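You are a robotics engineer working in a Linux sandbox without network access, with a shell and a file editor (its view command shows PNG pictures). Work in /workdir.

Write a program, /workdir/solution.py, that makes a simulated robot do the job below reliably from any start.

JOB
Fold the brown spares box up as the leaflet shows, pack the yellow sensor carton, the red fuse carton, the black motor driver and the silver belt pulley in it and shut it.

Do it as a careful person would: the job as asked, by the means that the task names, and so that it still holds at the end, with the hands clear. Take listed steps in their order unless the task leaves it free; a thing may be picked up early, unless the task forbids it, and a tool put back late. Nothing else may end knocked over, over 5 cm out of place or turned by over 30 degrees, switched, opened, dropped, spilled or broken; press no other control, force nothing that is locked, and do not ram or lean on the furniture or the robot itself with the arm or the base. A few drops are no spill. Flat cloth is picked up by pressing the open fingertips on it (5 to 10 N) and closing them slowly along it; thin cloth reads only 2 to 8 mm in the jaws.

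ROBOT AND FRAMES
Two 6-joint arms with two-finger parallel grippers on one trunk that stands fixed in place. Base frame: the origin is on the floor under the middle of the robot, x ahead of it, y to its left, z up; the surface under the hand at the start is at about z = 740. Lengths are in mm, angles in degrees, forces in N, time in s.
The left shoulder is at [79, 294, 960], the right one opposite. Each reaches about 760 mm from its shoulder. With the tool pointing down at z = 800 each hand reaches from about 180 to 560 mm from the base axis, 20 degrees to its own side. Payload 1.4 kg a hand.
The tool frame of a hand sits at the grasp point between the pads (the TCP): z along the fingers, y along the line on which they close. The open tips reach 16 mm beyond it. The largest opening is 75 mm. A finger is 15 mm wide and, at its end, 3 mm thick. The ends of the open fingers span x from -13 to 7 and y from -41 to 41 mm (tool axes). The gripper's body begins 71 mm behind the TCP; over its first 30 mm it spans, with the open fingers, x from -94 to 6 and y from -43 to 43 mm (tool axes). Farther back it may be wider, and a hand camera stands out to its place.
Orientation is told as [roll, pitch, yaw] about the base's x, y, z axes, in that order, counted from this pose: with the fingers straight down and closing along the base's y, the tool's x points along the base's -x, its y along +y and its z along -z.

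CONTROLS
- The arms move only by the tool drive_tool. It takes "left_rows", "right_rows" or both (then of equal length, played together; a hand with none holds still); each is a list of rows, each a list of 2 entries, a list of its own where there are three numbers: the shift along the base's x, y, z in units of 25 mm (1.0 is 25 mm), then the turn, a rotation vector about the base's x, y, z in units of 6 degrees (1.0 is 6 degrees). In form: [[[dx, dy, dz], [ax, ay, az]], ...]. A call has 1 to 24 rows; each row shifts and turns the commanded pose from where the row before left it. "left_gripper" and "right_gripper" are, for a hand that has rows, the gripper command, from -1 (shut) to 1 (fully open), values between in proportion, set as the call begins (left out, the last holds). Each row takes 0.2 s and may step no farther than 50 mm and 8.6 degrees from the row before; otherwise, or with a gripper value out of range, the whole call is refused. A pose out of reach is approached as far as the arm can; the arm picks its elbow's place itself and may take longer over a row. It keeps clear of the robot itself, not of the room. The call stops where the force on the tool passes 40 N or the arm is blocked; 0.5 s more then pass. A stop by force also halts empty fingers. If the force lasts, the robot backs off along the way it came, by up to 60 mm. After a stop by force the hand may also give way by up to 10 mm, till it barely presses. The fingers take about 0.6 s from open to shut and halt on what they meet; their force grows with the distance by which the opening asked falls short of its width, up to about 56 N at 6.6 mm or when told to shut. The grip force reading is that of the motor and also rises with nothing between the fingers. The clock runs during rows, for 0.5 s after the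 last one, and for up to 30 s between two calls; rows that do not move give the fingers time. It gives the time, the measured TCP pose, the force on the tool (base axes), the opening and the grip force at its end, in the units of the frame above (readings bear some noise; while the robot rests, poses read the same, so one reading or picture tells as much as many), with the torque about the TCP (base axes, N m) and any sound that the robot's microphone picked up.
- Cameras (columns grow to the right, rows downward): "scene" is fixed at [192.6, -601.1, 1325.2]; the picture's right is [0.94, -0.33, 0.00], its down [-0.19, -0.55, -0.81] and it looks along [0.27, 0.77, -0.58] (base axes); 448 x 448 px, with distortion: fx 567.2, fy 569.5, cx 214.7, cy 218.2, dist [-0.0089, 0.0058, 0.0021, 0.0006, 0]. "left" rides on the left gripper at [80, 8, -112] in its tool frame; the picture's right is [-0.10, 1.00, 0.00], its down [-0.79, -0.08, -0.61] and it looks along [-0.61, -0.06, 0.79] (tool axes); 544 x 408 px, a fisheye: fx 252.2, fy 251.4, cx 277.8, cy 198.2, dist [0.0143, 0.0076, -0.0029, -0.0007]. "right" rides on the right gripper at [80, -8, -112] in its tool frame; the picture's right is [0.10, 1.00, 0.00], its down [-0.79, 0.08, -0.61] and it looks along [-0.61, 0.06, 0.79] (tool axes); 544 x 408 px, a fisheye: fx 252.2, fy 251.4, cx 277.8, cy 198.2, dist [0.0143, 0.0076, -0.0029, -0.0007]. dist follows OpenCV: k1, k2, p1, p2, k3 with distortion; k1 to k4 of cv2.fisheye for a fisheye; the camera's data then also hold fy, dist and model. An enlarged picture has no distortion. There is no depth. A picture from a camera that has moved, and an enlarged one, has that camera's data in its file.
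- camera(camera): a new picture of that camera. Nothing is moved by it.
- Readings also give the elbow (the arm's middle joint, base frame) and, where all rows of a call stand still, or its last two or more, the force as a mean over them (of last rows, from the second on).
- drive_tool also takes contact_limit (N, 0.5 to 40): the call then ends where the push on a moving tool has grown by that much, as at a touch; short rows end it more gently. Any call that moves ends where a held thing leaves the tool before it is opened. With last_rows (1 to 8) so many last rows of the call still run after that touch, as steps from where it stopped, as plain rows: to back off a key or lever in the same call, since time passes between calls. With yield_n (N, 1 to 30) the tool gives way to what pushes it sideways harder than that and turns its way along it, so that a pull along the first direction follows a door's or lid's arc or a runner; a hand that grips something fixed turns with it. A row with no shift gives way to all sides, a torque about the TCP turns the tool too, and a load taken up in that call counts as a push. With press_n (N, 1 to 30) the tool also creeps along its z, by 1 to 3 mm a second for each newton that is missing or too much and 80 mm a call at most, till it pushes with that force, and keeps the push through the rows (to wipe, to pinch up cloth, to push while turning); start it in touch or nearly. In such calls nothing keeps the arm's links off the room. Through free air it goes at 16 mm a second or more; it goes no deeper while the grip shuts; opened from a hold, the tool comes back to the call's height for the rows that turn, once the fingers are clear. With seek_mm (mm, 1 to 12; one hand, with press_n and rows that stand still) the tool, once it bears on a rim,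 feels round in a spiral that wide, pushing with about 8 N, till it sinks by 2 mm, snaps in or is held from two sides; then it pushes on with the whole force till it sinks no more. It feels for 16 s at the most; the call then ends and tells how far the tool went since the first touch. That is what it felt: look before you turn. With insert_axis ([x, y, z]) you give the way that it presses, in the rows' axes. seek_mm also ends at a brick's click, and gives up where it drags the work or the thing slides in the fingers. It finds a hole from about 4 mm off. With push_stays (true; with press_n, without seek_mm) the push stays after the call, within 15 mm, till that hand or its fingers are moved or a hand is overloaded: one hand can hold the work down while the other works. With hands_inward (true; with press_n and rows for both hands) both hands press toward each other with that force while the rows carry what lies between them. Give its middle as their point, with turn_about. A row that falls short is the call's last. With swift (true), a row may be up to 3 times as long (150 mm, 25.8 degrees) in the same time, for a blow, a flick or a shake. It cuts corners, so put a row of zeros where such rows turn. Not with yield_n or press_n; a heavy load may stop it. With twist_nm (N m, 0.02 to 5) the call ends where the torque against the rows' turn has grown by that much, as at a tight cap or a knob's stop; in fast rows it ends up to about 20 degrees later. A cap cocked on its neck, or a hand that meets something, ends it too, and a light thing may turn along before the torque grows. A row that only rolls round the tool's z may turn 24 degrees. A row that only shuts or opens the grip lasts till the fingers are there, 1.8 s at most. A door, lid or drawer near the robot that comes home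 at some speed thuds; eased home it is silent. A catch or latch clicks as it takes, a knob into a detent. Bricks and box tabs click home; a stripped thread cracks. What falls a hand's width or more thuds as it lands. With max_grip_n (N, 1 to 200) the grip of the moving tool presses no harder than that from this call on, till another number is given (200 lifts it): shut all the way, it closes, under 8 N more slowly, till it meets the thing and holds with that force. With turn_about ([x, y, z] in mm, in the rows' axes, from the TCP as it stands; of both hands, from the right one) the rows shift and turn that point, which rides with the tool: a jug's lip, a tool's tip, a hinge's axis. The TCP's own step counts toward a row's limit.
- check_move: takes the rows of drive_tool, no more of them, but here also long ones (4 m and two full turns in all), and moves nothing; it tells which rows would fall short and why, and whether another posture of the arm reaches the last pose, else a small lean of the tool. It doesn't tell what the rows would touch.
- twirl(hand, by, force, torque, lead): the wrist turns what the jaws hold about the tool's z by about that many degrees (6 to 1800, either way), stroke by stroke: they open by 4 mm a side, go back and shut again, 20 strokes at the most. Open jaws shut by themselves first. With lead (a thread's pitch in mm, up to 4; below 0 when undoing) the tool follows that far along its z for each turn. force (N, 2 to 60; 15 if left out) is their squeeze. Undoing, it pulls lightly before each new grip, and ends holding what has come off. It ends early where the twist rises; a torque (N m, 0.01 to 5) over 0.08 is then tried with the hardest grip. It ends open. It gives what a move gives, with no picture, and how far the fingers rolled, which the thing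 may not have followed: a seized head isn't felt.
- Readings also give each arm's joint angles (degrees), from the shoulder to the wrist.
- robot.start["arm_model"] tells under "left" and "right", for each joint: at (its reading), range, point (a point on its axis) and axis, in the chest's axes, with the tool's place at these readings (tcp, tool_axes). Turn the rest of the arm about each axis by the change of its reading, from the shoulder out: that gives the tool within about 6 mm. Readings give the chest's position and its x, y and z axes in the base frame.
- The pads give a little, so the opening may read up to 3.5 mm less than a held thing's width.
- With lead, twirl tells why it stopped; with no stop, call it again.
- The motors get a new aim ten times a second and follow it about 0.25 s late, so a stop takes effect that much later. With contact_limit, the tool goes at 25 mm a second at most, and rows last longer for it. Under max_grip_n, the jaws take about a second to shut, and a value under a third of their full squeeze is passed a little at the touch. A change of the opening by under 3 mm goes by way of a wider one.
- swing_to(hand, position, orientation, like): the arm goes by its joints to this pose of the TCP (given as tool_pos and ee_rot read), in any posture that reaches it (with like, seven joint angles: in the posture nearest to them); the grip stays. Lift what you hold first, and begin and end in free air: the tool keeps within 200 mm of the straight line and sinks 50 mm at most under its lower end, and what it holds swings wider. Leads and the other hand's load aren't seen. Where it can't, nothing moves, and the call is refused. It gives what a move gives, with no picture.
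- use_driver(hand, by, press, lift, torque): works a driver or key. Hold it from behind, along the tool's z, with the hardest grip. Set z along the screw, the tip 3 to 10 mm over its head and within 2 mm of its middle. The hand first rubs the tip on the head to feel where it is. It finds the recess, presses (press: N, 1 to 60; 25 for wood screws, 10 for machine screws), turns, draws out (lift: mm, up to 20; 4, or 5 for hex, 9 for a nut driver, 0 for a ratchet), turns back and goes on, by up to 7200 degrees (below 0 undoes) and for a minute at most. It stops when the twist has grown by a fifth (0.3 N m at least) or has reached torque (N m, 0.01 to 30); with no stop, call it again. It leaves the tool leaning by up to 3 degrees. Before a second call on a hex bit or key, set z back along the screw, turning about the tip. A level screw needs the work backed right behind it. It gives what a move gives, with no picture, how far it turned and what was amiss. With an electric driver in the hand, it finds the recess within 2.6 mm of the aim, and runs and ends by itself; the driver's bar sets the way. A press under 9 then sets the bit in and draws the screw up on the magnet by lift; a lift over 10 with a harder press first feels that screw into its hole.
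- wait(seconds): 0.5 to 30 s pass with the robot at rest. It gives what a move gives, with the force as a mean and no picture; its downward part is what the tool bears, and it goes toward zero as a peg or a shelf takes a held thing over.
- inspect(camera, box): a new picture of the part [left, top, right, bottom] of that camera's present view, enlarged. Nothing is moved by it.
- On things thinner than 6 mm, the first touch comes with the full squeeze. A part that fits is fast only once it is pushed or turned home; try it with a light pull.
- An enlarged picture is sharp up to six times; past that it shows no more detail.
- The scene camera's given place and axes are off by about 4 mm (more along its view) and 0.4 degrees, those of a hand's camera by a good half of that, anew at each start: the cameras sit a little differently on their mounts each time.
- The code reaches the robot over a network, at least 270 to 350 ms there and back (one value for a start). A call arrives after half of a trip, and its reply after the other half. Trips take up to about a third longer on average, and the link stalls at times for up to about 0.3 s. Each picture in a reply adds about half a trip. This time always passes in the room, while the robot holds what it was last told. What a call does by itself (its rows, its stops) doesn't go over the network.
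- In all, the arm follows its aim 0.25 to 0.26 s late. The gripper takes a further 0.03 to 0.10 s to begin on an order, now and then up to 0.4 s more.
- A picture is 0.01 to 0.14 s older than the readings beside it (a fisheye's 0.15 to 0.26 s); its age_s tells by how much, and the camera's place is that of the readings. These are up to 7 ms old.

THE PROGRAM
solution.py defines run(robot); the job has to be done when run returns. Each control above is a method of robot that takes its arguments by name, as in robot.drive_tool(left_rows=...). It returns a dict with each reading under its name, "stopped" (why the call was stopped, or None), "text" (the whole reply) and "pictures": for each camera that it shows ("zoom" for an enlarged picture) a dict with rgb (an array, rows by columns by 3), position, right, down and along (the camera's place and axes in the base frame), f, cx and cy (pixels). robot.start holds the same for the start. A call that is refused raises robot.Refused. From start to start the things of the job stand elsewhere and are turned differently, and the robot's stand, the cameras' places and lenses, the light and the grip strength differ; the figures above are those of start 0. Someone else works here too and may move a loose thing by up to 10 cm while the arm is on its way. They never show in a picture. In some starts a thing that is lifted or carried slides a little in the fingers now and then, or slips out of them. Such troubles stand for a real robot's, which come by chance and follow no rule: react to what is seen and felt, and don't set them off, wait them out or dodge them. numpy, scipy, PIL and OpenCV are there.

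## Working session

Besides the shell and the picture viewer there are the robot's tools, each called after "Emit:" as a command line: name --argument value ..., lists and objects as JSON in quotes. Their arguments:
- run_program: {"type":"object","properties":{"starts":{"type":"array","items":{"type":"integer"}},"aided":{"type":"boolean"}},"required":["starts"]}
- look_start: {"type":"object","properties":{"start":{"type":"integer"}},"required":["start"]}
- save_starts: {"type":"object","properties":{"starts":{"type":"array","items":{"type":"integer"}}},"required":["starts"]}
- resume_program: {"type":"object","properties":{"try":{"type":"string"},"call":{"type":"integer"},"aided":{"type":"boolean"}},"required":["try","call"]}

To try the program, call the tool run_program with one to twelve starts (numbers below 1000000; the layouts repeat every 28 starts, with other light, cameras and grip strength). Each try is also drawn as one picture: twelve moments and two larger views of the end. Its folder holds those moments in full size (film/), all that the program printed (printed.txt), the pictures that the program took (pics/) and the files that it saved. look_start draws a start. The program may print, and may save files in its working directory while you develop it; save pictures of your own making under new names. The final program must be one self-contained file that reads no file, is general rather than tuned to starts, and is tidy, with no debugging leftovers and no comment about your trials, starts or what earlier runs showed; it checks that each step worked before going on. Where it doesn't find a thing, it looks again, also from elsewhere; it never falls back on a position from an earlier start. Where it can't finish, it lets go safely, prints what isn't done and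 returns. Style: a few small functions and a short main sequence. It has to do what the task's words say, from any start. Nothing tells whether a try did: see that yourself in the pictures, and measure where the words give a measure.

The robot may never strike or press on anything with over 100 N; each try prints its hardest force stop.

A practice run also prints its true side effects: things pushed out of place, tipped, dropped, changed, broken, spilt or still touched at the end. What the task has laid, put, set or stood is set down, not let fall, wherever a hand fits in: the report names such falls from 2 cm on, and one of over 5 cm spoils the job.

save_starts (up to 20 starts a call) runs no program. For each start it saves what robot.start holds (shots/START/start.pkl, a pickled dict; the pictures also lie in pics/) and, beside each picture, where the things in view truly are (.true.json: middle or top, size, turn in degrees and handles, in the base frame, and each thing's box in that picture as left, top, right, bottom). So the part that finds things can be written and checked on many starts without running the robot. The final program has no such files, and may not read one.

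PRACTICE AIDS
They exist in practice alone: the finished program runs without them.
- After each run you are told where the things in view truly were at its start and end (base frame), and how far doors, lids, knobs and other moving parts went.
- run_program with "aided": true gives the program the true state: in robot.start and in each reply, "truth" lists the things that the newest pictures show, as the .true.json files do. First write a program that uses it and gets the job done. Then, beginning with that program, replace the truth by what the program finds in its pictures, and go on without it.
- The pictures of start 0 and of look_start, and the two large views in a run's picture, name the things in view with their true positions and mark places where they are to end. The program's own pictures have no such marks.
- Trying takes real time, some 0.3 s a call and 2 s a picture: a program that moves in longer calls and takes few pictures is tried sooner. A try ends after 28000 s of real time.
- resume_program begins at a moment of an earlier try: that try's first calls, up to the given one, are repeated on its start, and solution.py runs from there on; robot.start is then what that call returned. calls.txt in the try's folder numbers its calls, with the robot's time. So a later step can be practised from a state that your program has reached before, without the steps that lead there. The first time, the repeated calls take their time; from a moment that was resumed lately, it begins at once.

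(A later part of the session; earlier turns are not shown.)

View /workdir/tmp/a.png

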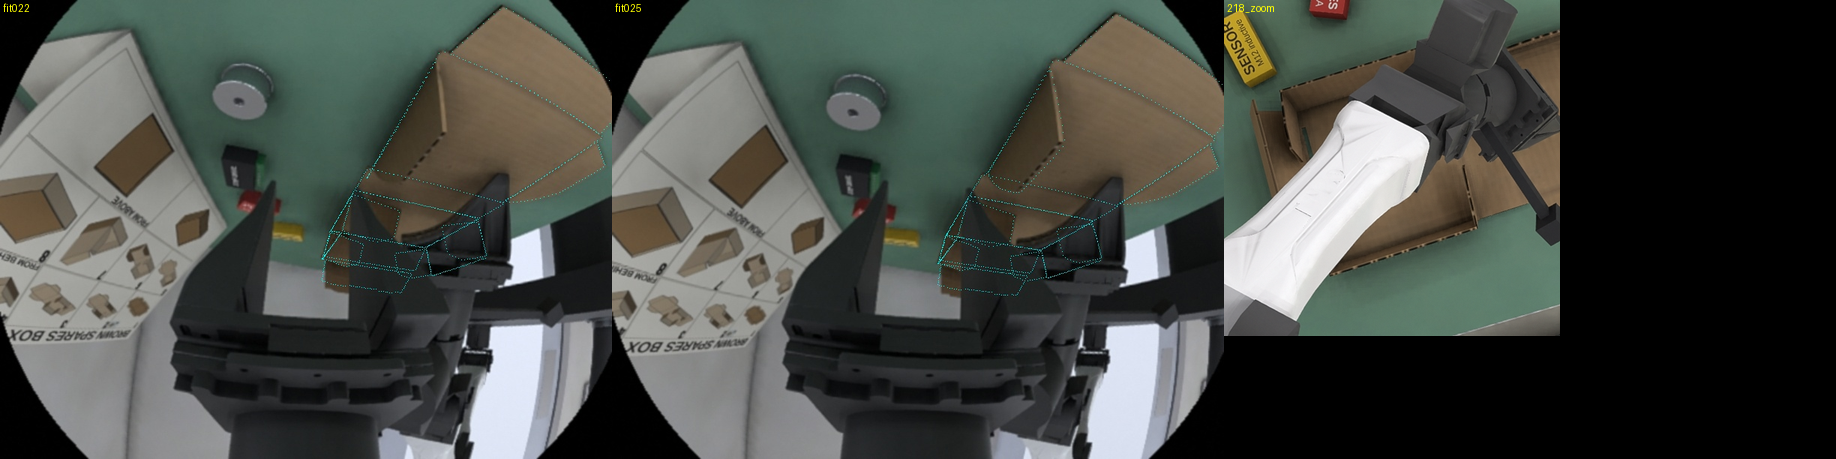

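```bash
cd /workdir; ls; wc -l src/*.py dev/dbg.py; cat build.sh; cat solution.py
```

```text
build.sh
dev
lg
mont.py
pics
runs
shots
solution.py
src
start0
tmp
  125 src/a_geometry.py
  113 src/b_camera.py
  137 src/c_arm.py
  269 src/d_cell.py
  302 src/e_fold.py
   99 dev/dbg.py
 1045 total
#!/bin/bash
cat /workdir/src/[a-z]_*.py > /workdir/dev/core.py
import sys; sys.path.insert(0,'/workdir/dev')
from dbg import *
def run(robot):
    c=cell_for(robot,'037/flat')
    raise_side(c,1); raise_side(c,-1); c.keep('sides')
    turn_ears_in(c,'front'); turn_ears_in(c,'back'); c.keep('ears')
    raise_front(c)
    stand_by(c); c.snap('left'); c.zoom(); c.keep('front')
    raise_wing(c,1); c.zoom(); raise_wing(c,-1); c.zoom(); raise_flap(c); stand_by(c); c.zoom(); c.keep('lid')
```

```bash
cd /workdir; cat src/a_geometry.py src/b_camera.py src/c_arm.py
```

```text
"""Folds the spares box as its leaflet shows, packs the four parts in it and shuts it.

Lengths are in mm, angles in degrees, forces in N.  The box frame has its origin on the mat under
the middle of the box's floor, u toward the far side wall, v toward the front wall and z up.
"""
import re
from collections import namedtuple
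from copy import copy

import cv2
import numpy as np

RAD = np.pi / 180
TABLE = 740.0
CARD = 3.0
HANDS = ("left", "right")
U, V, UP = np.eye(3)
DOWNWARD = np.diag([-1.0, 1.0, -1.0])


class Trouble(Exception):
    """A step did not go as planned."""


def turn(vector):
    """Rotation matrix of a rotation vector."""
    return cv2.Rodrigues(np.asarray(vector, float) * RAD)[0]


def turn_of(matrix):
    """Rotation vector of a rotation matrix."""
    return cv2.Rodrigues(matrix)[0].ravel() / RAD


def unit(vector):
    return vector / (np.linalg.norm(vector, axis=-1, keepdims=True) + 1e-12)


def skew(vector):
    return np.cross(np.eye(3), vector)


def stance(azimuth, pitch=0.0, roll=0.0):
    """Tool axes with the camera toward azimuth, leaning that way by pitch and to its right by roll."""
    return turn(UP * azimuth) @ turn(U * roll) @ turn(V * pitch) @ np.diag([1.0, -1.0, -1.0])


# ---------------------------------------------------------------------------- the blank

Panel = namedtuple("Panel", "parent hinge outward outline")


def blank_panels():
    """The panels of the flat blank, parents first; outlines run anticlockwise."""
    def symmetric(half):
        return half + [(-u, v) for u, v in half[::-1]]

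    inner = [(80.8, 134.3), (77.2, 182), (64, 182), (61.5, 185), (30.5, 185), (28, 182)]
    panels = {
        "floor": Panel(None, 0, U, symmetric([(84, -76.6), (84, 76.7)])),
        "front wall": Panel("floor", 76.7, V, symmetric([(85, 76.7), (85, 127.5)])),
        "wall top": Panel("front wall", 127.5, V, symmetric([(81, 127.5), (81, 134.3)])),
        "inner wall": Panel("wall top", 134.3, V, symmetric(inner)),
        "back wall": Panel("floor", 76.6, -V, symmetric([(83.4, -127.4), (83.4, -76.6)])),
        "lid": Panel("back wall", 127.4, -V, symmetric([(79.5, -270), (79.5, -127.4)])),
        "flap": Panel("lid", 270, -V, symmetric([(62.2, -311.2), (74, -270)])),
    }
    for end, sign in (("far", 1), ("near", -1)):
        def mirrored(*points):
            return [(sign * u, v) for u, v in points][::sign]

        side = end + " side"
        panels[side] = Panel("floor", 84, sign * U, mirrored((84, -73), (134.5, -73), (134.5, 73), (84, 73)))
        panels[end + " front ear"] = Panel(
            side, 73.2, V, mirrored((87, 73.2), (132.3, 73.2), (132.3, 112), (121.7, 132), (87, 132)))
        panels[end + " back ear"] = Panel(
            side, 73.2, -V, mirrored((87.3, -130.7), (122, -130.7), (132.3, -111), (132.3, -73.2), (87.3, -73.2)))
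        panels[end + " wing"] = Panel("lid", 79, sign * U, mirrored(
            (79, -263), (121.9, -245), (121.7, -179.5), (113, -162.3), (104.6, -149.6), (95.6, -139.8),
            (87.9, -134.6), (79, -133)))
    return panels


PANELS = blank_panels()
NAMES = list(PANELS)


def lineage(name):
    return [] if name is None else [name] + lineage(PANELS[name].parent)


CARRIED_BY = np.array([[crease in lineage(name) for crease in NAMES] for name in NAMES])
HINGES = np.array([p.outward * p.hinge + UP * CARD / 2 for p in PANELS.values()])
HINGE_AXES = np.array([np.cross(p.outward, UP) for p in PANELS.values()])


def folded(angles):
    """Turn and shift that take each panel from the flat blank to its place at these crease angles."""
    turns, shifts = [np.eye(3)], [np.zeros(3)]
    for k, name in enumerate(NAMES[1:], 1):
        parent = NAMES.index(PANELS[name].parent)
        turns.append(turns[parent] @ turn(HINGE_AXES[k] * angles[k]))
        shifts.append(shifts[parent] + (turns[parent] - turns[k]) @ HINGES[k])
    return np.array(turns), np.array(shifts)


def outline_points(step, corners):
    """Points along the panels' rims in the card's mid-plane, their outward normals and their panels."""
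    points, normals, owners = [], [], []
    for k, panel in enumerate(PANELS.values()):
        ring = np.c_[panel.outline, np.full(len(panel.outline), CARD / 2)]
        for a, b in zip(ring, np.roll(ring, -1, 0)):
            length, along = np.linalg.norm(b - a), unit(b - a)
            if corners:
                places = np.arange(0, length, step)
            else:
                places = np.linspace(2.5, length - 2.5, int(length / step)) if length > 8 else []
            points += [a + along * s for s in places]
            normals += [np.cross(along, UP)] * len(places)
            owners += [k] * len(places)
    return np.array(points), np.array(normals), np.array(owners)


RIM = outline_points(4, corners=False)
CONTOUR = outline_points(16, corners=True)


# ---------------------------------------------------------------------------- pictures

MAT_HUE = np.array([-0.28, -0.15])
CARD_HUE = np.array([0.185, -0.27])
MOUNTS = {"left": (np.array([79.51, 7.66, -111.65]), turn([-28.43, -31.36, 91.76])),
          "right": (np.array([79.13, -7.76, -111.92]), turn([-30.57, -27.71, 81.09]))}


def sample(image, pixels, mode=cv2.INTER_LINEAR):
    pixels = pixels.astype("f4")
    return cv2.remap(image, pixels[..., 0], pixels[..., 1], mode)


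def peak(values, places, half_width):
    """Place and height of each row's highest peak, between samples."""
    rows, best = np.arange(len(values)), values.argmax(1)
    near = np.clip(best[:, None] + np.arange(-half_width, half_width + 1), 0, values.shape[1] - 1)
    weights = np.maximum(values[rows[:, None], near], 0) ** 2 + 1e-12
    return (places[near] * weights).sum(1) / weights.sum(1), values[rows, best]


def robust_step(slopes, gaps, scale, stiffness, pull, looseness=1.0):
    """Step that closes the gaps, outliers aside, against a spring; also the stiffness after it."""
    step = np.zeros(slopes.shape[1])
    for _ in range(5):
        weights = 1 / (scale ** 2 + (gaps - slopes @ step) ** 2) / looseness
        total = stiffness + slopes.T @ (slopes * weights[:, None])
        step = np.linalg.solve(total, slopes.T @ (weights * gaps) + stiffness @ pull)
    return step, total


class View:
    """A hand camera's picture, with its colour cast taken out by the mat's green."""

    def __init__(self, picture, cast=None):
        self.lens = picture
        self.rgb = cv2.GaussianBlur(picture["rgb"].astype("f4"), (0, 0), 0.7) + 3
        hue = np.log(self.rgb[..., [0, 2]] / self.rgb[..., [1]])
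        lit = self.rgb.max(-1) > 22
        if cast is None:
            green = lit & (np.linalg.norm(hue - MAT_HUE, axis=-1) < 0.17)
            cast = np.median(hue[green], axis=0) - MAT_HUE if green.sum() > 2000 else np.zeros(2)
        self.cast, self.hue = cast, (hue - cast).astype("f4")
        self.red = np.where(lit, self.hue[..., 0], 0).astype("f4")
        self.mat = lit & (np.linalg.norm(self.hue - MAT_HUE, axis=-1) < 0.15)
        self.card = lit & (np.linalg.norm(self.hue - CARD_HUE - [0.06, -0.08], axis=-1) < 0.22)
        self.tone = (self.card.astype("f4") - self.mat)[::2, ::2].copy()
        self.place = self.axes = None

    def pixels(self, points):
        """Where points show in the fisheye picture."""
        local = (points - self.place) @ self.axes
        off_axis = np.hypot(local[..., 0], local[..., 1]) + 1e-9
        angle = np.minimum(np.arctan2(off_axis, local[..., 2]), 1.7)
        bent = angle * np.polyval([*self.lens["dist"][::-1], 1], angle ** 2) / off_axis
        return local[..., :2] * bent[..., None] * [self.lens["f"], self.lens["fy"]] + [self.lens["cx"], self.lens["cy"]]

    def across(self, points, normals, tangents):
        """Pixels of rim points, the rim's normals there and how far a shift of a point moves it along them."""
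        pixels = self.pixels(points)
        slopes = np.stack([self.pixels(points + 0.1 * axis) - pixels for axis in np.eye(3)], -1) / 0.1
        outward = unit(np.einsum("nij,nj->ni", slopes, tangents)) @ [[0, 1], [-1, 0]]
        outward *= np.sign(np.einsum("ni,nij,nj->n", outward, slopes, normals))[:, None]
        return pixels, outward, np.einsum("ni,nij->nj", outward, slopes)

    def shape(self, points, owners):
        """Half-size mask of the outlines through these points."""
        mask = np.zeros(self.tone.shape, "u1")
        pixels = np.round(self.pixels(points) * 8).astype("i4")
        for outline in np.split(pixels, np.flatnonzero(np.diff(owners)) + 1):
            cv2.fillPoly(mask, [outline], 1, shift=4)
        return mask

    def contrast(self, pixels, outward):
        """How clear an edge of card runs near each pixel, from 0 to 1."""
        line = pixels[:, None] + outward[:, None] * np.arange(-5, 6)[:, None]
        shade, card = np.log(sample(self.rgb, line) + 1), sample(self.card.astype("f4"), line)
        steps = np.linalg.norm(shade[:, 2:] - shade[:, :-2], axis=-1) * card[:, :-2] * (1 - np.abs(np.arange(-4, 5)) / 12)
        return np.clip(steps.max(1) / 0.15 - 0.3, 0, 1)

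    def card_edges(self, pixels, outward, reach):
        """How far out from each pixel the card gives way to the mat, and whether it does."""
        steps = np.arange(-reach - 3, reach + 3.01, 0.5)
        red = sample(self.red, pixels[:, None] + outward[:, None] * steps[:, None])
        drop = (red[:, 5:-7] - red[:, 7:-5]) * ((red[:, :-12] > 0.07) & (red[:, :-12] < 0.6) & (red[:, 12:] < -0.14))
        gaps, height = peak(drop, steps[6:-6], 2)
        return gaps, height > 0.04


def camera_mount(hand, view):
    """The camera's true place and axes on the tool, from the outline of the open fingers."""
    depth = 13.5 - 6 * np.arange(10)
    outer = np.c_[np.full(10, 6.6), [40.27, 41.38, 42.43, 43.48, 44.58, 46.69, 49.17, 51.72, 54.18, 56.7], depth]
    inner = np.r_[[[4.1, 37.7, 15.5], [0.1, 37.67, 15.5], [-3.9, 37.7, 15.5]],
                  np.c_[-7.4 - 4.5 * np.arange(7), [37.83, 37.65, 37.48, 37.61, 37.75, 37.96, 38.1], depth[:7]]]
    finger = (np.r_[outer, inner, [[6.0, 38.8, 15.5]]], np.array([V] * 10 + [-V] * 10 + [U]),
              np.r_[np.gradient(outer, axis=0), np.gradient(inner, axis=0), [V]])
    points, normals, tangents = (np.r_[part, part * [1, -1, 1]] for part in finger)
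    place, axes = MOUNTS[hand]
    change = np.zeros(6)
    for reach in (12, 8, 5, 3, 2, 2):
        view.place, view.axes = place + change[:3], turn(change[3:]) @ axes
        pixels, outward, slopes = view.across(points, normals, tangents)
        steps = np.arange(-reach - 1, reach + 1.01, 0.25)
        rgb = sample(view.rgb, pixels[:, None] + outward[:, None] * steps[:, None], cv2.INTER_CUBIC)
        grey = (np.ptp(rgb[:, :-8], axis=-1) < 25) & (rgb[:, :-8].max(-1) < 110)
        brighter = rgb[:, 6:-2].max(-1) > rgb[:, 2:-6].max(-1)
        gaps, _ = peak(np.linalg.norm(rgb[:, 6:-2] - rgb[:, 2:-6], axis=-1) * brighter * (grey + 0.2), steps[4:-4], 4)
        slopes = -np.c_[slopes, np.cross(points - view.place, slopes) * RAD]
        change += robust_step(slopes, gaps, max(0.5, reach / 6), np.diag([0.25] * 3 + [16.0] * 3), -change)[0]
    return change


# ---------------------------------------------------------------------------- the arms

JOINTS = [0, 1, 3, 4, 5, 6]
SERVO = np.array([80, 80, 80, 10, 10, 10]) * RAD      # N m per degree of lag
FRICTION = np.array([0.3, 1.05, 0.7, 0.7, 0.6, 0.55])  # lag of a slowly moving joint
FLEX = np.array([0.05, 0.05, 0.05, 0.7, 1.05, 0])     # degrees per N m that the readings miss
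LEAST_ELBOW = 33                                       # a straighter arm is not where it reads
MOST_STRETCH = 130, 23                                 # of the command beyond the tool; more reads as blocked

# What makes a reading differ from the truth: joint offsets, the shoulder's pose, sag, link lengths,
# a remainder that changes from pose to pose, and the camera's mount.
FAULT_SPREAD = np.array([1, 1.5, 1.5, 3, 2, 3, 6, 6, 6, 1.2, 1.2, 0.3, 0.1, 0.1, 0.2, 0.2, 2, 2, 2,
                         1, 1, 0.8, 0.2, 0.2, 0.2, 0.3, 0.3, 0.3, 0.2, 0.2, 0.2])
FAULT_MEAN = np.r_[np.zeros(14), 0.7, 1.05, np.zeros(15)]
REMAINDER, OF_TOOL = np.arange(19, 25), 25

Way = namedtuple("Way", "point axes tip force pace", defaults=((0, 0, 15.5), (0, 0, 0), 30))
Way.__doc__ = "The tool's point tip goes to point (box frame) by pace mm a row, and pushes with force."


class Arm:
    """An arm's kinematics, and the commands that make its soft joints give a true pose and force."""

    margin = 0.3   # kept from the ends of the joints' ranges

    def __init__(self, hand, start):
        model, chest = start["arm_model"][hand], np.array([0, 0, 960.0])
        self.hand = hand
        self.zero, self.limits = np.array(model["at"])[JOINTS], np.array(model["range"])[JOINTS]
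        self.limits[2, 0] = LEAST_ELBOW
        self.pivots, self.axes = np.array(model["point"])[JOINTS] + chest, unit(np.array(model["axis"])[JOINTS])
        self.tool = np.array(model["tcp"]) + chest, turn(turn_of(np.array(model["tool_axes"]).T))
        self.mounts, self.cast, self.trim = [], None, np.zeros(6)
        self.command = self.goal = self.joints = self.lag = self.spring = None

    def forward(self, joints):
        """Tool place and axes, their rates per joint and the joints' pivots."""
        spin, shift, axes, pivots = np.eye(3), np.zeros(3), [], []
        for axis, pivot, angle in zip(self.axes, self.pivots, joints - self.zero):
            axes.append(spin @ axis)
            pivots.append(spin @ pivot + shift)
            spin = spin @ turn(axis * angle)
            shift = pivots[-1] - spin @ pivot
        place, axes, pivots = spin @ self.tool[0] + shift, np.array(axes), np.array(pivots)
        return place, spin @ self.tool[1], np.r_[np.cross(axes, place - pivots).T * RAD, axes.T], pivots

    def inverse(self, place, axes, joints=None):
        """Joint angles for a pose as the arm reads it, or None."""
        if joints is None:
            reach = place - self.pivots[0]
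            joints = np.array([np.arctan2(reach[1], reach[0]) / RAD * self.axes[0, 2], 40, 90, 50, 90, 0])
        for _ in range(40):
            now, now_axes, rates, _ = self.forward(joints)
            miss = np.r_[place - now, turn_of(axes @ now_axes.T)]
            if np.abs(miss).max() < 0.05:
                return joints
            step = np.linalg.solve(rates.T @ rates + 0.01 * np.eye(6), rates.T @ miss)
            joints = joints + step * min(1, 25 / np.abs(step).max())
        return None

    def slack(self, joints):
        """Distance of the joint that is nearest to an end of its range."""
        return -99 if joints is None else np.minimum(joints - self.limits[:, 0], self.limits[:, 1] - joints).min()

    def fault_effects(self, joints):
        """Shift and turn of the tool per unit of each fault."""
        place, axes, rates, pivots = self.forward(joints)
        masses = [pivots[2], pivots[3], place - axes @ [44, 0, 100]]
        loads = [sum(np.cross(m - pivots[k], -0.0118 * UP) @ rates[3:, k] for m in masses[min(k - 1, 2):])
                 for k in range(1, 5)]
        links = np.c_[unit(pivots[2] - pivots[1]), unit(pivots[3] - pivots[2]), rates[3:, 1]]
        none, same = np.zeros((3, 3)), np.eye(3)
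        return np.hstack([rates, np.block([[same, skew(pivots[0] - place) * RAD], [none, same]]),
                          rates[:, 1:5] * loads, np.r_[links, none], np.eye(6),
                          np.block([[axes, skew(axes @ MOUNTS[self.hand][0]) @ axes * RAD], [none, axes]])])

    def true_pose(self, joints, faults):
        place, axes = self.forward(joints)[:2]
        error = self.fault_effects(joints)[:, :OF_TOOL] @ faults[:OF_TOOL]
        return place + error[:3], turn(error[3:]) @ axes

    def bent(self, joints):
        """Joint readings less the bending that a push brings about."""
        return joints - (self.joints + self.spring - joints) * SERVO * FLEX * self.spring.any()

    def settings(self, place, axes, tip, force, faults):
        """Command that takes the tool on to a true pose, pushing with force at tip."""
        joints = self.joints
        for _ in range(2):
            error = self.fault_effects(joints)[:, :OF_TOOL] @ faults[:OF_TOOL]
            joints = self.inverse(place - error[:3], turn(-error[3:]) @ axes, joints)
            if joints is None:
                raise Trouble(f"the {self.hand} hand cannot reach {place.round()}")
        rates = self.forward(joints)[2]
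        torques = rates.T @ np.r_[force / RAD, np.cross(axes @ tip, force)] / 1000
        most = FRICTION * (1 - 0.3 * np.clip((np.abs(joints - self.joints) - 0.5) / 2, 0, 1))
        self.lag, self.joints = np.clip(self.lag + (joints - self.joints) * FRICTION * 4, -most, most), joints
        spring = torques * (1 / SERVO + FLEX)
        stretch = np.linalg.norm((rates @ spring).reshape(2, 3), axis=1) / MOST_STRETCH
        self.spring = spring / max(1, *stretch)
        wanted = joints + self.spring + self.lag + self.trim
        if self.slack(wanted) < self.margin:
            raise Trouble(f"the {self.hand} hand cannot reach {place.round()}")
        return self.forward(wanted)[:2]

    def commands(self, ways, origin, frame, faults):
        """Poses to command, one a row, so that the tool follows ways given in a frame."""
        poses = []
        for way in ways:
            place, axes, force = self.goal
            tip = np.array(way.tip, float)
            start, end, push = place + axes @ tip, origin + frame @ way.point, frame @ way.force
            spin = turn_of(frame @ way.axes @ axes.T)
            count = 1 + int(max(np.linalg.norm(end - start) / way.pace, np.linalg.norm(spin) / 7,
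                                np.linalg.norm((push - force) / [2, 2, 5])))
            for part in np.arange(1, count + 1) / count:
                tilted = turn(spin * part) @ axes
                self.goal = start + (end - start) * part - tilted @ tip, tilted, force + (push - force) * part
                poses.append(self.settings(*self.goal[:2], tip, self.goal[2], faults))
        return poses


def within_rows(start, poses):
    """The poses, with more between those that lie farther apart than a row may step."""
    path = []
    for (place, axes), end in zip([start] + poses, poses):
        shift, spin = end[0] - place, turn_of(end[1] @ axes.T)
        count = int(max(np.linalg.norm(shift) / 49, np.linalg.norm(spin) / 8.5)) + 1
        path += [(place + shift * part, turn(spin * part) @ axes) for part in np.arange(1, count + 1) / count]
    return path


def rows_of(path):
    """Rows of drive_tool that lead from the first pose of a path through the others."""
    return [[((b[0] - a[0]) / 25).tolist(), (turn_of(b[1] @ a[1].T) / 6).tolist()] for a, b in zip(path, path[1:])]
```

```bash
cd /workdir; cat src/d_cell.py
```

```text
# ---------------------------------------------------------------------------- robot and box together

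FAULTS = {"left": np.arange(31), "right": np.arange(31, 62)}
POSE = np.arange(62, 65)
ANGLES = np.arange(65, 65 + len(NAMES))
BASE_FRAME = np.array([0, 0, TABLE]), np.eye(3)

Fit = namedtuple("Fit", "state doubt agreeing strain")


def box_frame(state):
    x, y, yaw = state[POSE]
    return np.array([x, y, TABLE]), turn(UP * yaw)


def placed(state, points, owners):
    """Base-frame places of points of the flat blank, and the panels' turns and shifts."""
    origin, frame = box_frame(state)
    turns, shifts = folded(state[ANGLES])
    turns, shifts = frame @ turns, shifts @ frame.T + origin
    return np.einsum("nij,nj->ni", turns[owners], points) + shifts[owners], turns, shifts


def box_shape(view, state):
    return view.shape(placed(state, CONTOUR[0], CONTOUR[2])[0], CONTOUR[2])


def overlap(view, state):
    """Card-coloured less mat-coloured pixels within the box's outline."""
    return float((box_shape(view, state) * view.tone).sum())


def rim_contrast(view, state, name):
    """How well the picture shows the free rim of a panel, and of what it carries, where the state has it."""
    panel = PANELS[name]
    use = CARRIED_BY[RIM[2], NAMES.index(name)] & (RIM[0] @ panel.outward > panel.hinge + 5)
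    points, turns, _ = placed(state, RIM[0][use], RIM[2][use])
    turns = turns[RIM[2][use]]
    normals = np.einsum("nij,nj->ni", turns, RIM[1][use])
    return view.contrast(*view.across(points, normals, np.cross(turns[:, :, 2], normals))[:2]).mean()


def climb(score, start, steps):
    """Pattern search for the highest score."""
    best, top = start, score(start)
    for size in (1, 0.5, 0.25, 0.125):
        for _ in range(12):
            trials = [best + sign * size * step for step in steps for sign in (1, -1)]
            scores = [score(trial) for trial in trials]
            if max(scores) <= top:
                break
            best, top = trials[int(np.argmax(scores))], max(scores)
    return best, top


def rim_gaps(view, state, reach):
    """Misses of the box's visible rim, and their rates per camera shift and turn and per box state."""
    points, turns, shifts = placed(state, RIM[0], RIM[2])
    normals, faces = np.einsum("nij,nj->ni", turns[RIM[2]], RIM[1]), turns[RIM[2], :, 2]
    sight = view.place - points
    points = points - faces * (np.sign((sight * normals).sum(1) * (sight * faces).sum(1)) * CARD / 2)[:, None]
    pixels, outward, slopes = view.across(points, normals, np.cross(faces, normals))
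    beyond = sample(box_shape(view, state), (pixels + 5 * outward)[:, None] / 2, cv2.INTER_NEAREST)[:, 0]
    gaps, found = view.card_edges(pixels, outward, reach)
    use = found & (beyond == 0)
    points, slopes = points[use], slopes[use]
    hinges = np.einsum("kij,kj->ki", turns, HINGES) + shifts
    swings = np.cross(np.einsum("kij,kj->ki", turns, HINGE_AXES), points[:, None] - hinges)
    by_angle = np.einsum("nki,ni->nk", swings, slopes) * CARRIED_BY[RIM[2][use]] * RAD
    by_yaw = np.cross(points - box_frame(state)[0], slopes)[:, 2] * RAD
    return gaps[use], -np.c_[slopes, np.cross(points - view.place, slopes) * RAD], np.c_[slopes[:, :2], by_yaw, by_angle]


class Cell:
    """The robot, with one running estimate of its arms' faults, the box's pose and its crease angles."""

    def __init__(self, robot):
        self.robot, self.reply = robot, robot.start
        self.arms = {hand: Arm(hand, robot.start) for hand in HANDS}
        self.state = np.r_[FAULT_MEAN, FAULT_MEAN, 350, 50, 0, np.zeros(len(NAMES))]
        self.doubt = np.diag(np.r_[FAULT_SPREAD, FAULT_SPREAD, 200, 200, 90, np.full(len(NAMES), 0.01)] ** 2)
        for hand in HANDS:
            self.resume(hand)

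    def joints(self, hand):
        return np.array(self.reply[hand + "_joint angles"])[JOINTS]

    def reading(self, hand):
        """The tool's place and axes as the robot reads them."""
        roll, pitch, yaw = self.reply[hand + "_ee_rot"]
        return np.array(self.reply[hand + "_tool_pos"], float), turn(UP * yaw) @ turn(V * pitch) @ turn(U * roll) @ DOWNWARD

    def gap(self, hand):
        return self.reply[hand + "_finger_gap"]

    def tip(self, hand, tip=(0, 0, 15.5)):
        """Where a point of the tool is in the box frame."""
        arm = self.arms[hand]
        place, axes = arm.true_pose(arm.bent(self.joints(hand)), self.state[FAULTS[hand]])
        origin, frame = box_frame(self.state)
        return (place + axes @ tip - origin) @ frame

    def resume(self, hand, command=None):
        """Goes on from where the arm is."""
        arm = self.arms[hand]
        arm.joints, arm.lag, arm.spring = self.joints(hand), np.zeros(6), np.zeros(6)
        arm.command = command or self.reading(hand)
        arm.goal = *arm.true_pose(arm.joints, self.state[FAULTS[hand]]), np.zeros(3)

    def move(self, ways, gaps=None, hold=1, frame=None):
        """Takes the hands along their ways together, then rests for some rows; gaps are finger openings."""
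        frame, gaps = frame or box_frame(self.state), gaps or {}
        arms = {hand: copy(self.arms[hand]) for hand in HANDS if hand in ways or hand in gaps}
        paths = {hand: arm.commands(ways.get(hand, []), *frame, self.state[FAULTS[hand]]) for hand, arm in arms.items()}
        self.arms.update(arms)
        while any(paths.values()) or hold:
            paths, hold = self.drive(paths, gaps, hold), 0

    def drive(self, paths, gaps, hold):
        """Commands as much of the paths as one call takes, and returns what is left of them."""
        starts = {hand: self.arms[hand].command for hand in paths}
        paths = {hand: [starts[hand]] + within_rows(starts[hand], path) for hand, path in paths.items()}
        count = max(map(len, paths.values())) + hold
        paths = {hand: (path + path[-1:] * count)[:count] for hand, path in paths.items()}
        self.reply = self.robot.drive_tool(**{hand + "_rows": rows_of(path[:25]) for hand, path in paths.items()},
                                           **{hand + "_gripper": gap / 37.5 - 1 for hand, gap in gaps.items()})
        stopped, done = self.reply["stopped"], min(24, count - 1)
        if stopped:
            row = re.search(r"row (\d+)", stopped)
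            done = max(1, int(row[1]) - 1) if row else done - 1
            paths = {hand: paths.get(hand, [self.arms[hand].command] * count) for hand in HANDS}
        for hand, path in paths.items():
            self.arms[hand].command = self.reading(hand) if stopped else path[done]
        if "held thing left" not in stopped if stopped else "short" in self.reply["text"]:
            raise Trouble(stopped or "a move fell short")
        return {hand: path[done + 1:] or path[-1:] * bool(stopped) for hand, path in paths.items()}

    def pause(self, seconds):
        self.reply = self.robot.wait(seconds=seconds)

    def feasible(self, hand, choices):
        """The first of some lists of ways that the hand can follow with room to spare."""
        for ways in choices:
            arm = copy(self.arms[hand])
            arm.margin = 6
            try:
                arm.commands(ways, *box_frame(self.state), self.state[FAULTS[hand]])
                return ways
            except Trouble:
                continue
        raise Trouble(f"the {hand} hand cannot reach its work")

    def borne(self, hand):
        """How much of the force that the hand should push with meets resistance, from about 0 to 1."""
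        arm = self.arms[hand]
        return (arm.joints + arm.spring - self.joints(hand)) * SERVO @ arm.spring / (arm.spring * SERVO @ arm.spring)

    def miss(self, hand, way):
        return way.point - self.tip(hand, way.tip)

    def insist(self, hand, way, direction, rounds=3):
        """Pushes on along a direction until the hand has got to a way's point; returns the lead that this took."""
        aim = way.point
        for _ in range(rounds):
            short = self.miss(hand, way) @ direction
            if short < 2:
                break
            aim = aim + direction * min(short + 1, 12)
            self.move({hand: [way._replace(point=aim)]})
        return aim - way.point

    def swing(self, hand, point, axes):
        """Takes a hand by its joints to a point over the table; its command is then known for sure."""
        place, tilt = BASE_FRAME[0] + point, axes @ DOWNWARD
        euler = np.array([np.arctan2(tilt[2, 1], tilt[2, 2]), -np.arcsin(tilt[2, 0]), np.arctan2(tilt[1, 0], tilt[0, 0])])
        self.reply = self.robot.swing_to(hand=hand, position=place.tolist(), orientation=(euler / RAD).tolist())
        self.resume(hand, (place, axes))

    def angle(self, name):
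        return self.state[ANGLES[NAMES.index(name)]]

    def expect(self, name, angle, spread=6.0):
        """Notes that a crease has been worked and should now stand near this angle."""
        index = ANGLES[NAMES.index(name)]
        self.forget([index], [angle], [spread])

    def forget(self, indices, values, spreads):
        self.state[indices] = values
        self.doubt[indices, :] = self.doubt[:, indices] = 0
        self.doubt[indices, indices] = np.square(spreads)

    def aim_camera(self, hand, view, state):
        """Sets the view's camera pose; returns its shift and turn per unit of each fault."""
        arm, joints = self.arms[hand], self.joints(hand)
        mount = np.median(arm.mounts, axis=0) if arm.mounts else np.zeros(6)
        place, axes = arm.forward(joints)[:2]
        effects = arm.fault_effects(joints)
        error = effects @ state[FAULTS[hand]]
        axes = turn(error[3:]) @ axes
        stalk = axes @ (MOUNTS[hand][0] + mount[:3])
        view.place, view.axes = place + error[:3] + stalk, axes @ turn(mount[3:]) @ MOUNTS[hand][1]
        return np.r_[effects[:3] - skew(stalk) @ effects[3:] * RAD, effects[3:]]

    def view(self, hand):
        arm = self.arms[hand]
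        view = View(self.robot.camera(camera=hand)["pictures"][hand], arm.cast)
        arm.cast = view.cast
        if not arm.goal[2].any():
            arm.trim += 0.25 * np.clip(arm.joints - self.joints(hand), -1, 1)
        if len(arm.mounts) < 5 and self.gap(hand) > 74.5:
            arm.mounts.append(camera_mount(hand, view))
        self.forget(FAULTS[hand][REMAINDER], 0, FAULT_SPREAD[REMAINDER])
        self.aim_camera(hand, view, self.state)
        return view

    def fit(self, hand, view, guess, leeway):
        """The estimate that fits the box's rim in a view, if the box may have moved by leeway."""
        doubt, state = self.doubt.copy(), guess.copy()
        doubt[POSE, POSE] += np.square([leeway, leeway, leeway / 3])
        stiffness = np.linalg.inv(doubt)
        for reach in (24, 16, 10, 6, 4, 3, 3):
            by_fault = self.aim_camera(hand, view, state)
            gaps, by_camera, by_box = rim_gaps(view, state, reach)
            slopes = np.zeros((len(gaps), len(state)))
            slopes[:, FAULTS[hand]], slopes[:, POSE[0]:] = by_camera @ by_fault, by_box
            step, total = robust_step(slopes, gaps, max(0.5, reach / 5), stiffness, self.state - state, looseness=6)
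            state += step
        change = state - self.state
        return Fit(state, np.linalg.inv(total), int((np.abs(gaps - slopes @ step) < 1).sum()), change @ stiffness @ change)

    def update(self, hand, view, guess, leeway):
        """Takes a view into the estimate and notes in it how many rim points agree."""
        fit = self.fit(hand, view, self.state, leeway)
        if fit.strain > 15 or np.abs(guess - fit.state)[POSE].max() > 8:
            others = self.fit(hand, view, guess, leeway), self.fit(hand, view, guess, 80)
            fit = max(zip((fit, *others), (0, 0, 12)), key=lambda f: f[0].agreeing / 3 - f[0].strain - f[1])[0]
        view.agreeing = fit.agreeing if fit.agreeing >= 30 and fit.strain < 60 else 0
        if view.agreeing:
            self.state, self.doubt = fit.state, fit.doubt
        self.aim_camera(hand, view, self.state)
        return view

    def look(self, hand, creases=(), leeway=1.0):
        """Finds the box anew in a hand's picture, with no trust in the named creases' angles."""
        view, axes = self.view(hand), np.eye(len(self.state))
        for name in creases:
            change = axes[ANGLES[NAMES.index(name)]]
            changes = np.arange(-60 if name.endswith(" ear") else 0, 121, 3) - self.angle(name)
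            states = self.state + change * changes[:, None]
            scores = [rim_contrast(view, state, name) + overlap(view, state) / 1000 for state in states]
            self.expect(name, self.angle(name) + changes[np.argmax(scores)], 4)
        guess, _ = climb(lambda s: overlap(view, s) - 4 * np.linalg.norm((s - self.state)[POSE] * [1, 1, 3]),
                         self.state, axes[POSE] * [[24], [24], [8]])
        return self.update(hand, view, guess, leeway)

    def find_blank(self, hand):
        """Searches a hand's picture for the flat blank, wherever it lies."""
        view, axes = self.view(hand), np.eye(len(self.state))
        seeds = []
        for yaw in range(-180, 180, 30):
            for y in (-150, 50, 250):
                seed = self.state.copy()
                seed[POSE] = 340, y, yaw
                seeds.append(climb(lambda s: overlap(view, s), seed, axes[POSE] * [[60], [60], [20]]))
        guess = max(seeds, key=lambda seed: seed[1])[0]
        self.forget(POSE, guess[POSE], [40, 40, 15])
        return self.update(hand, view, guess, 0)
```

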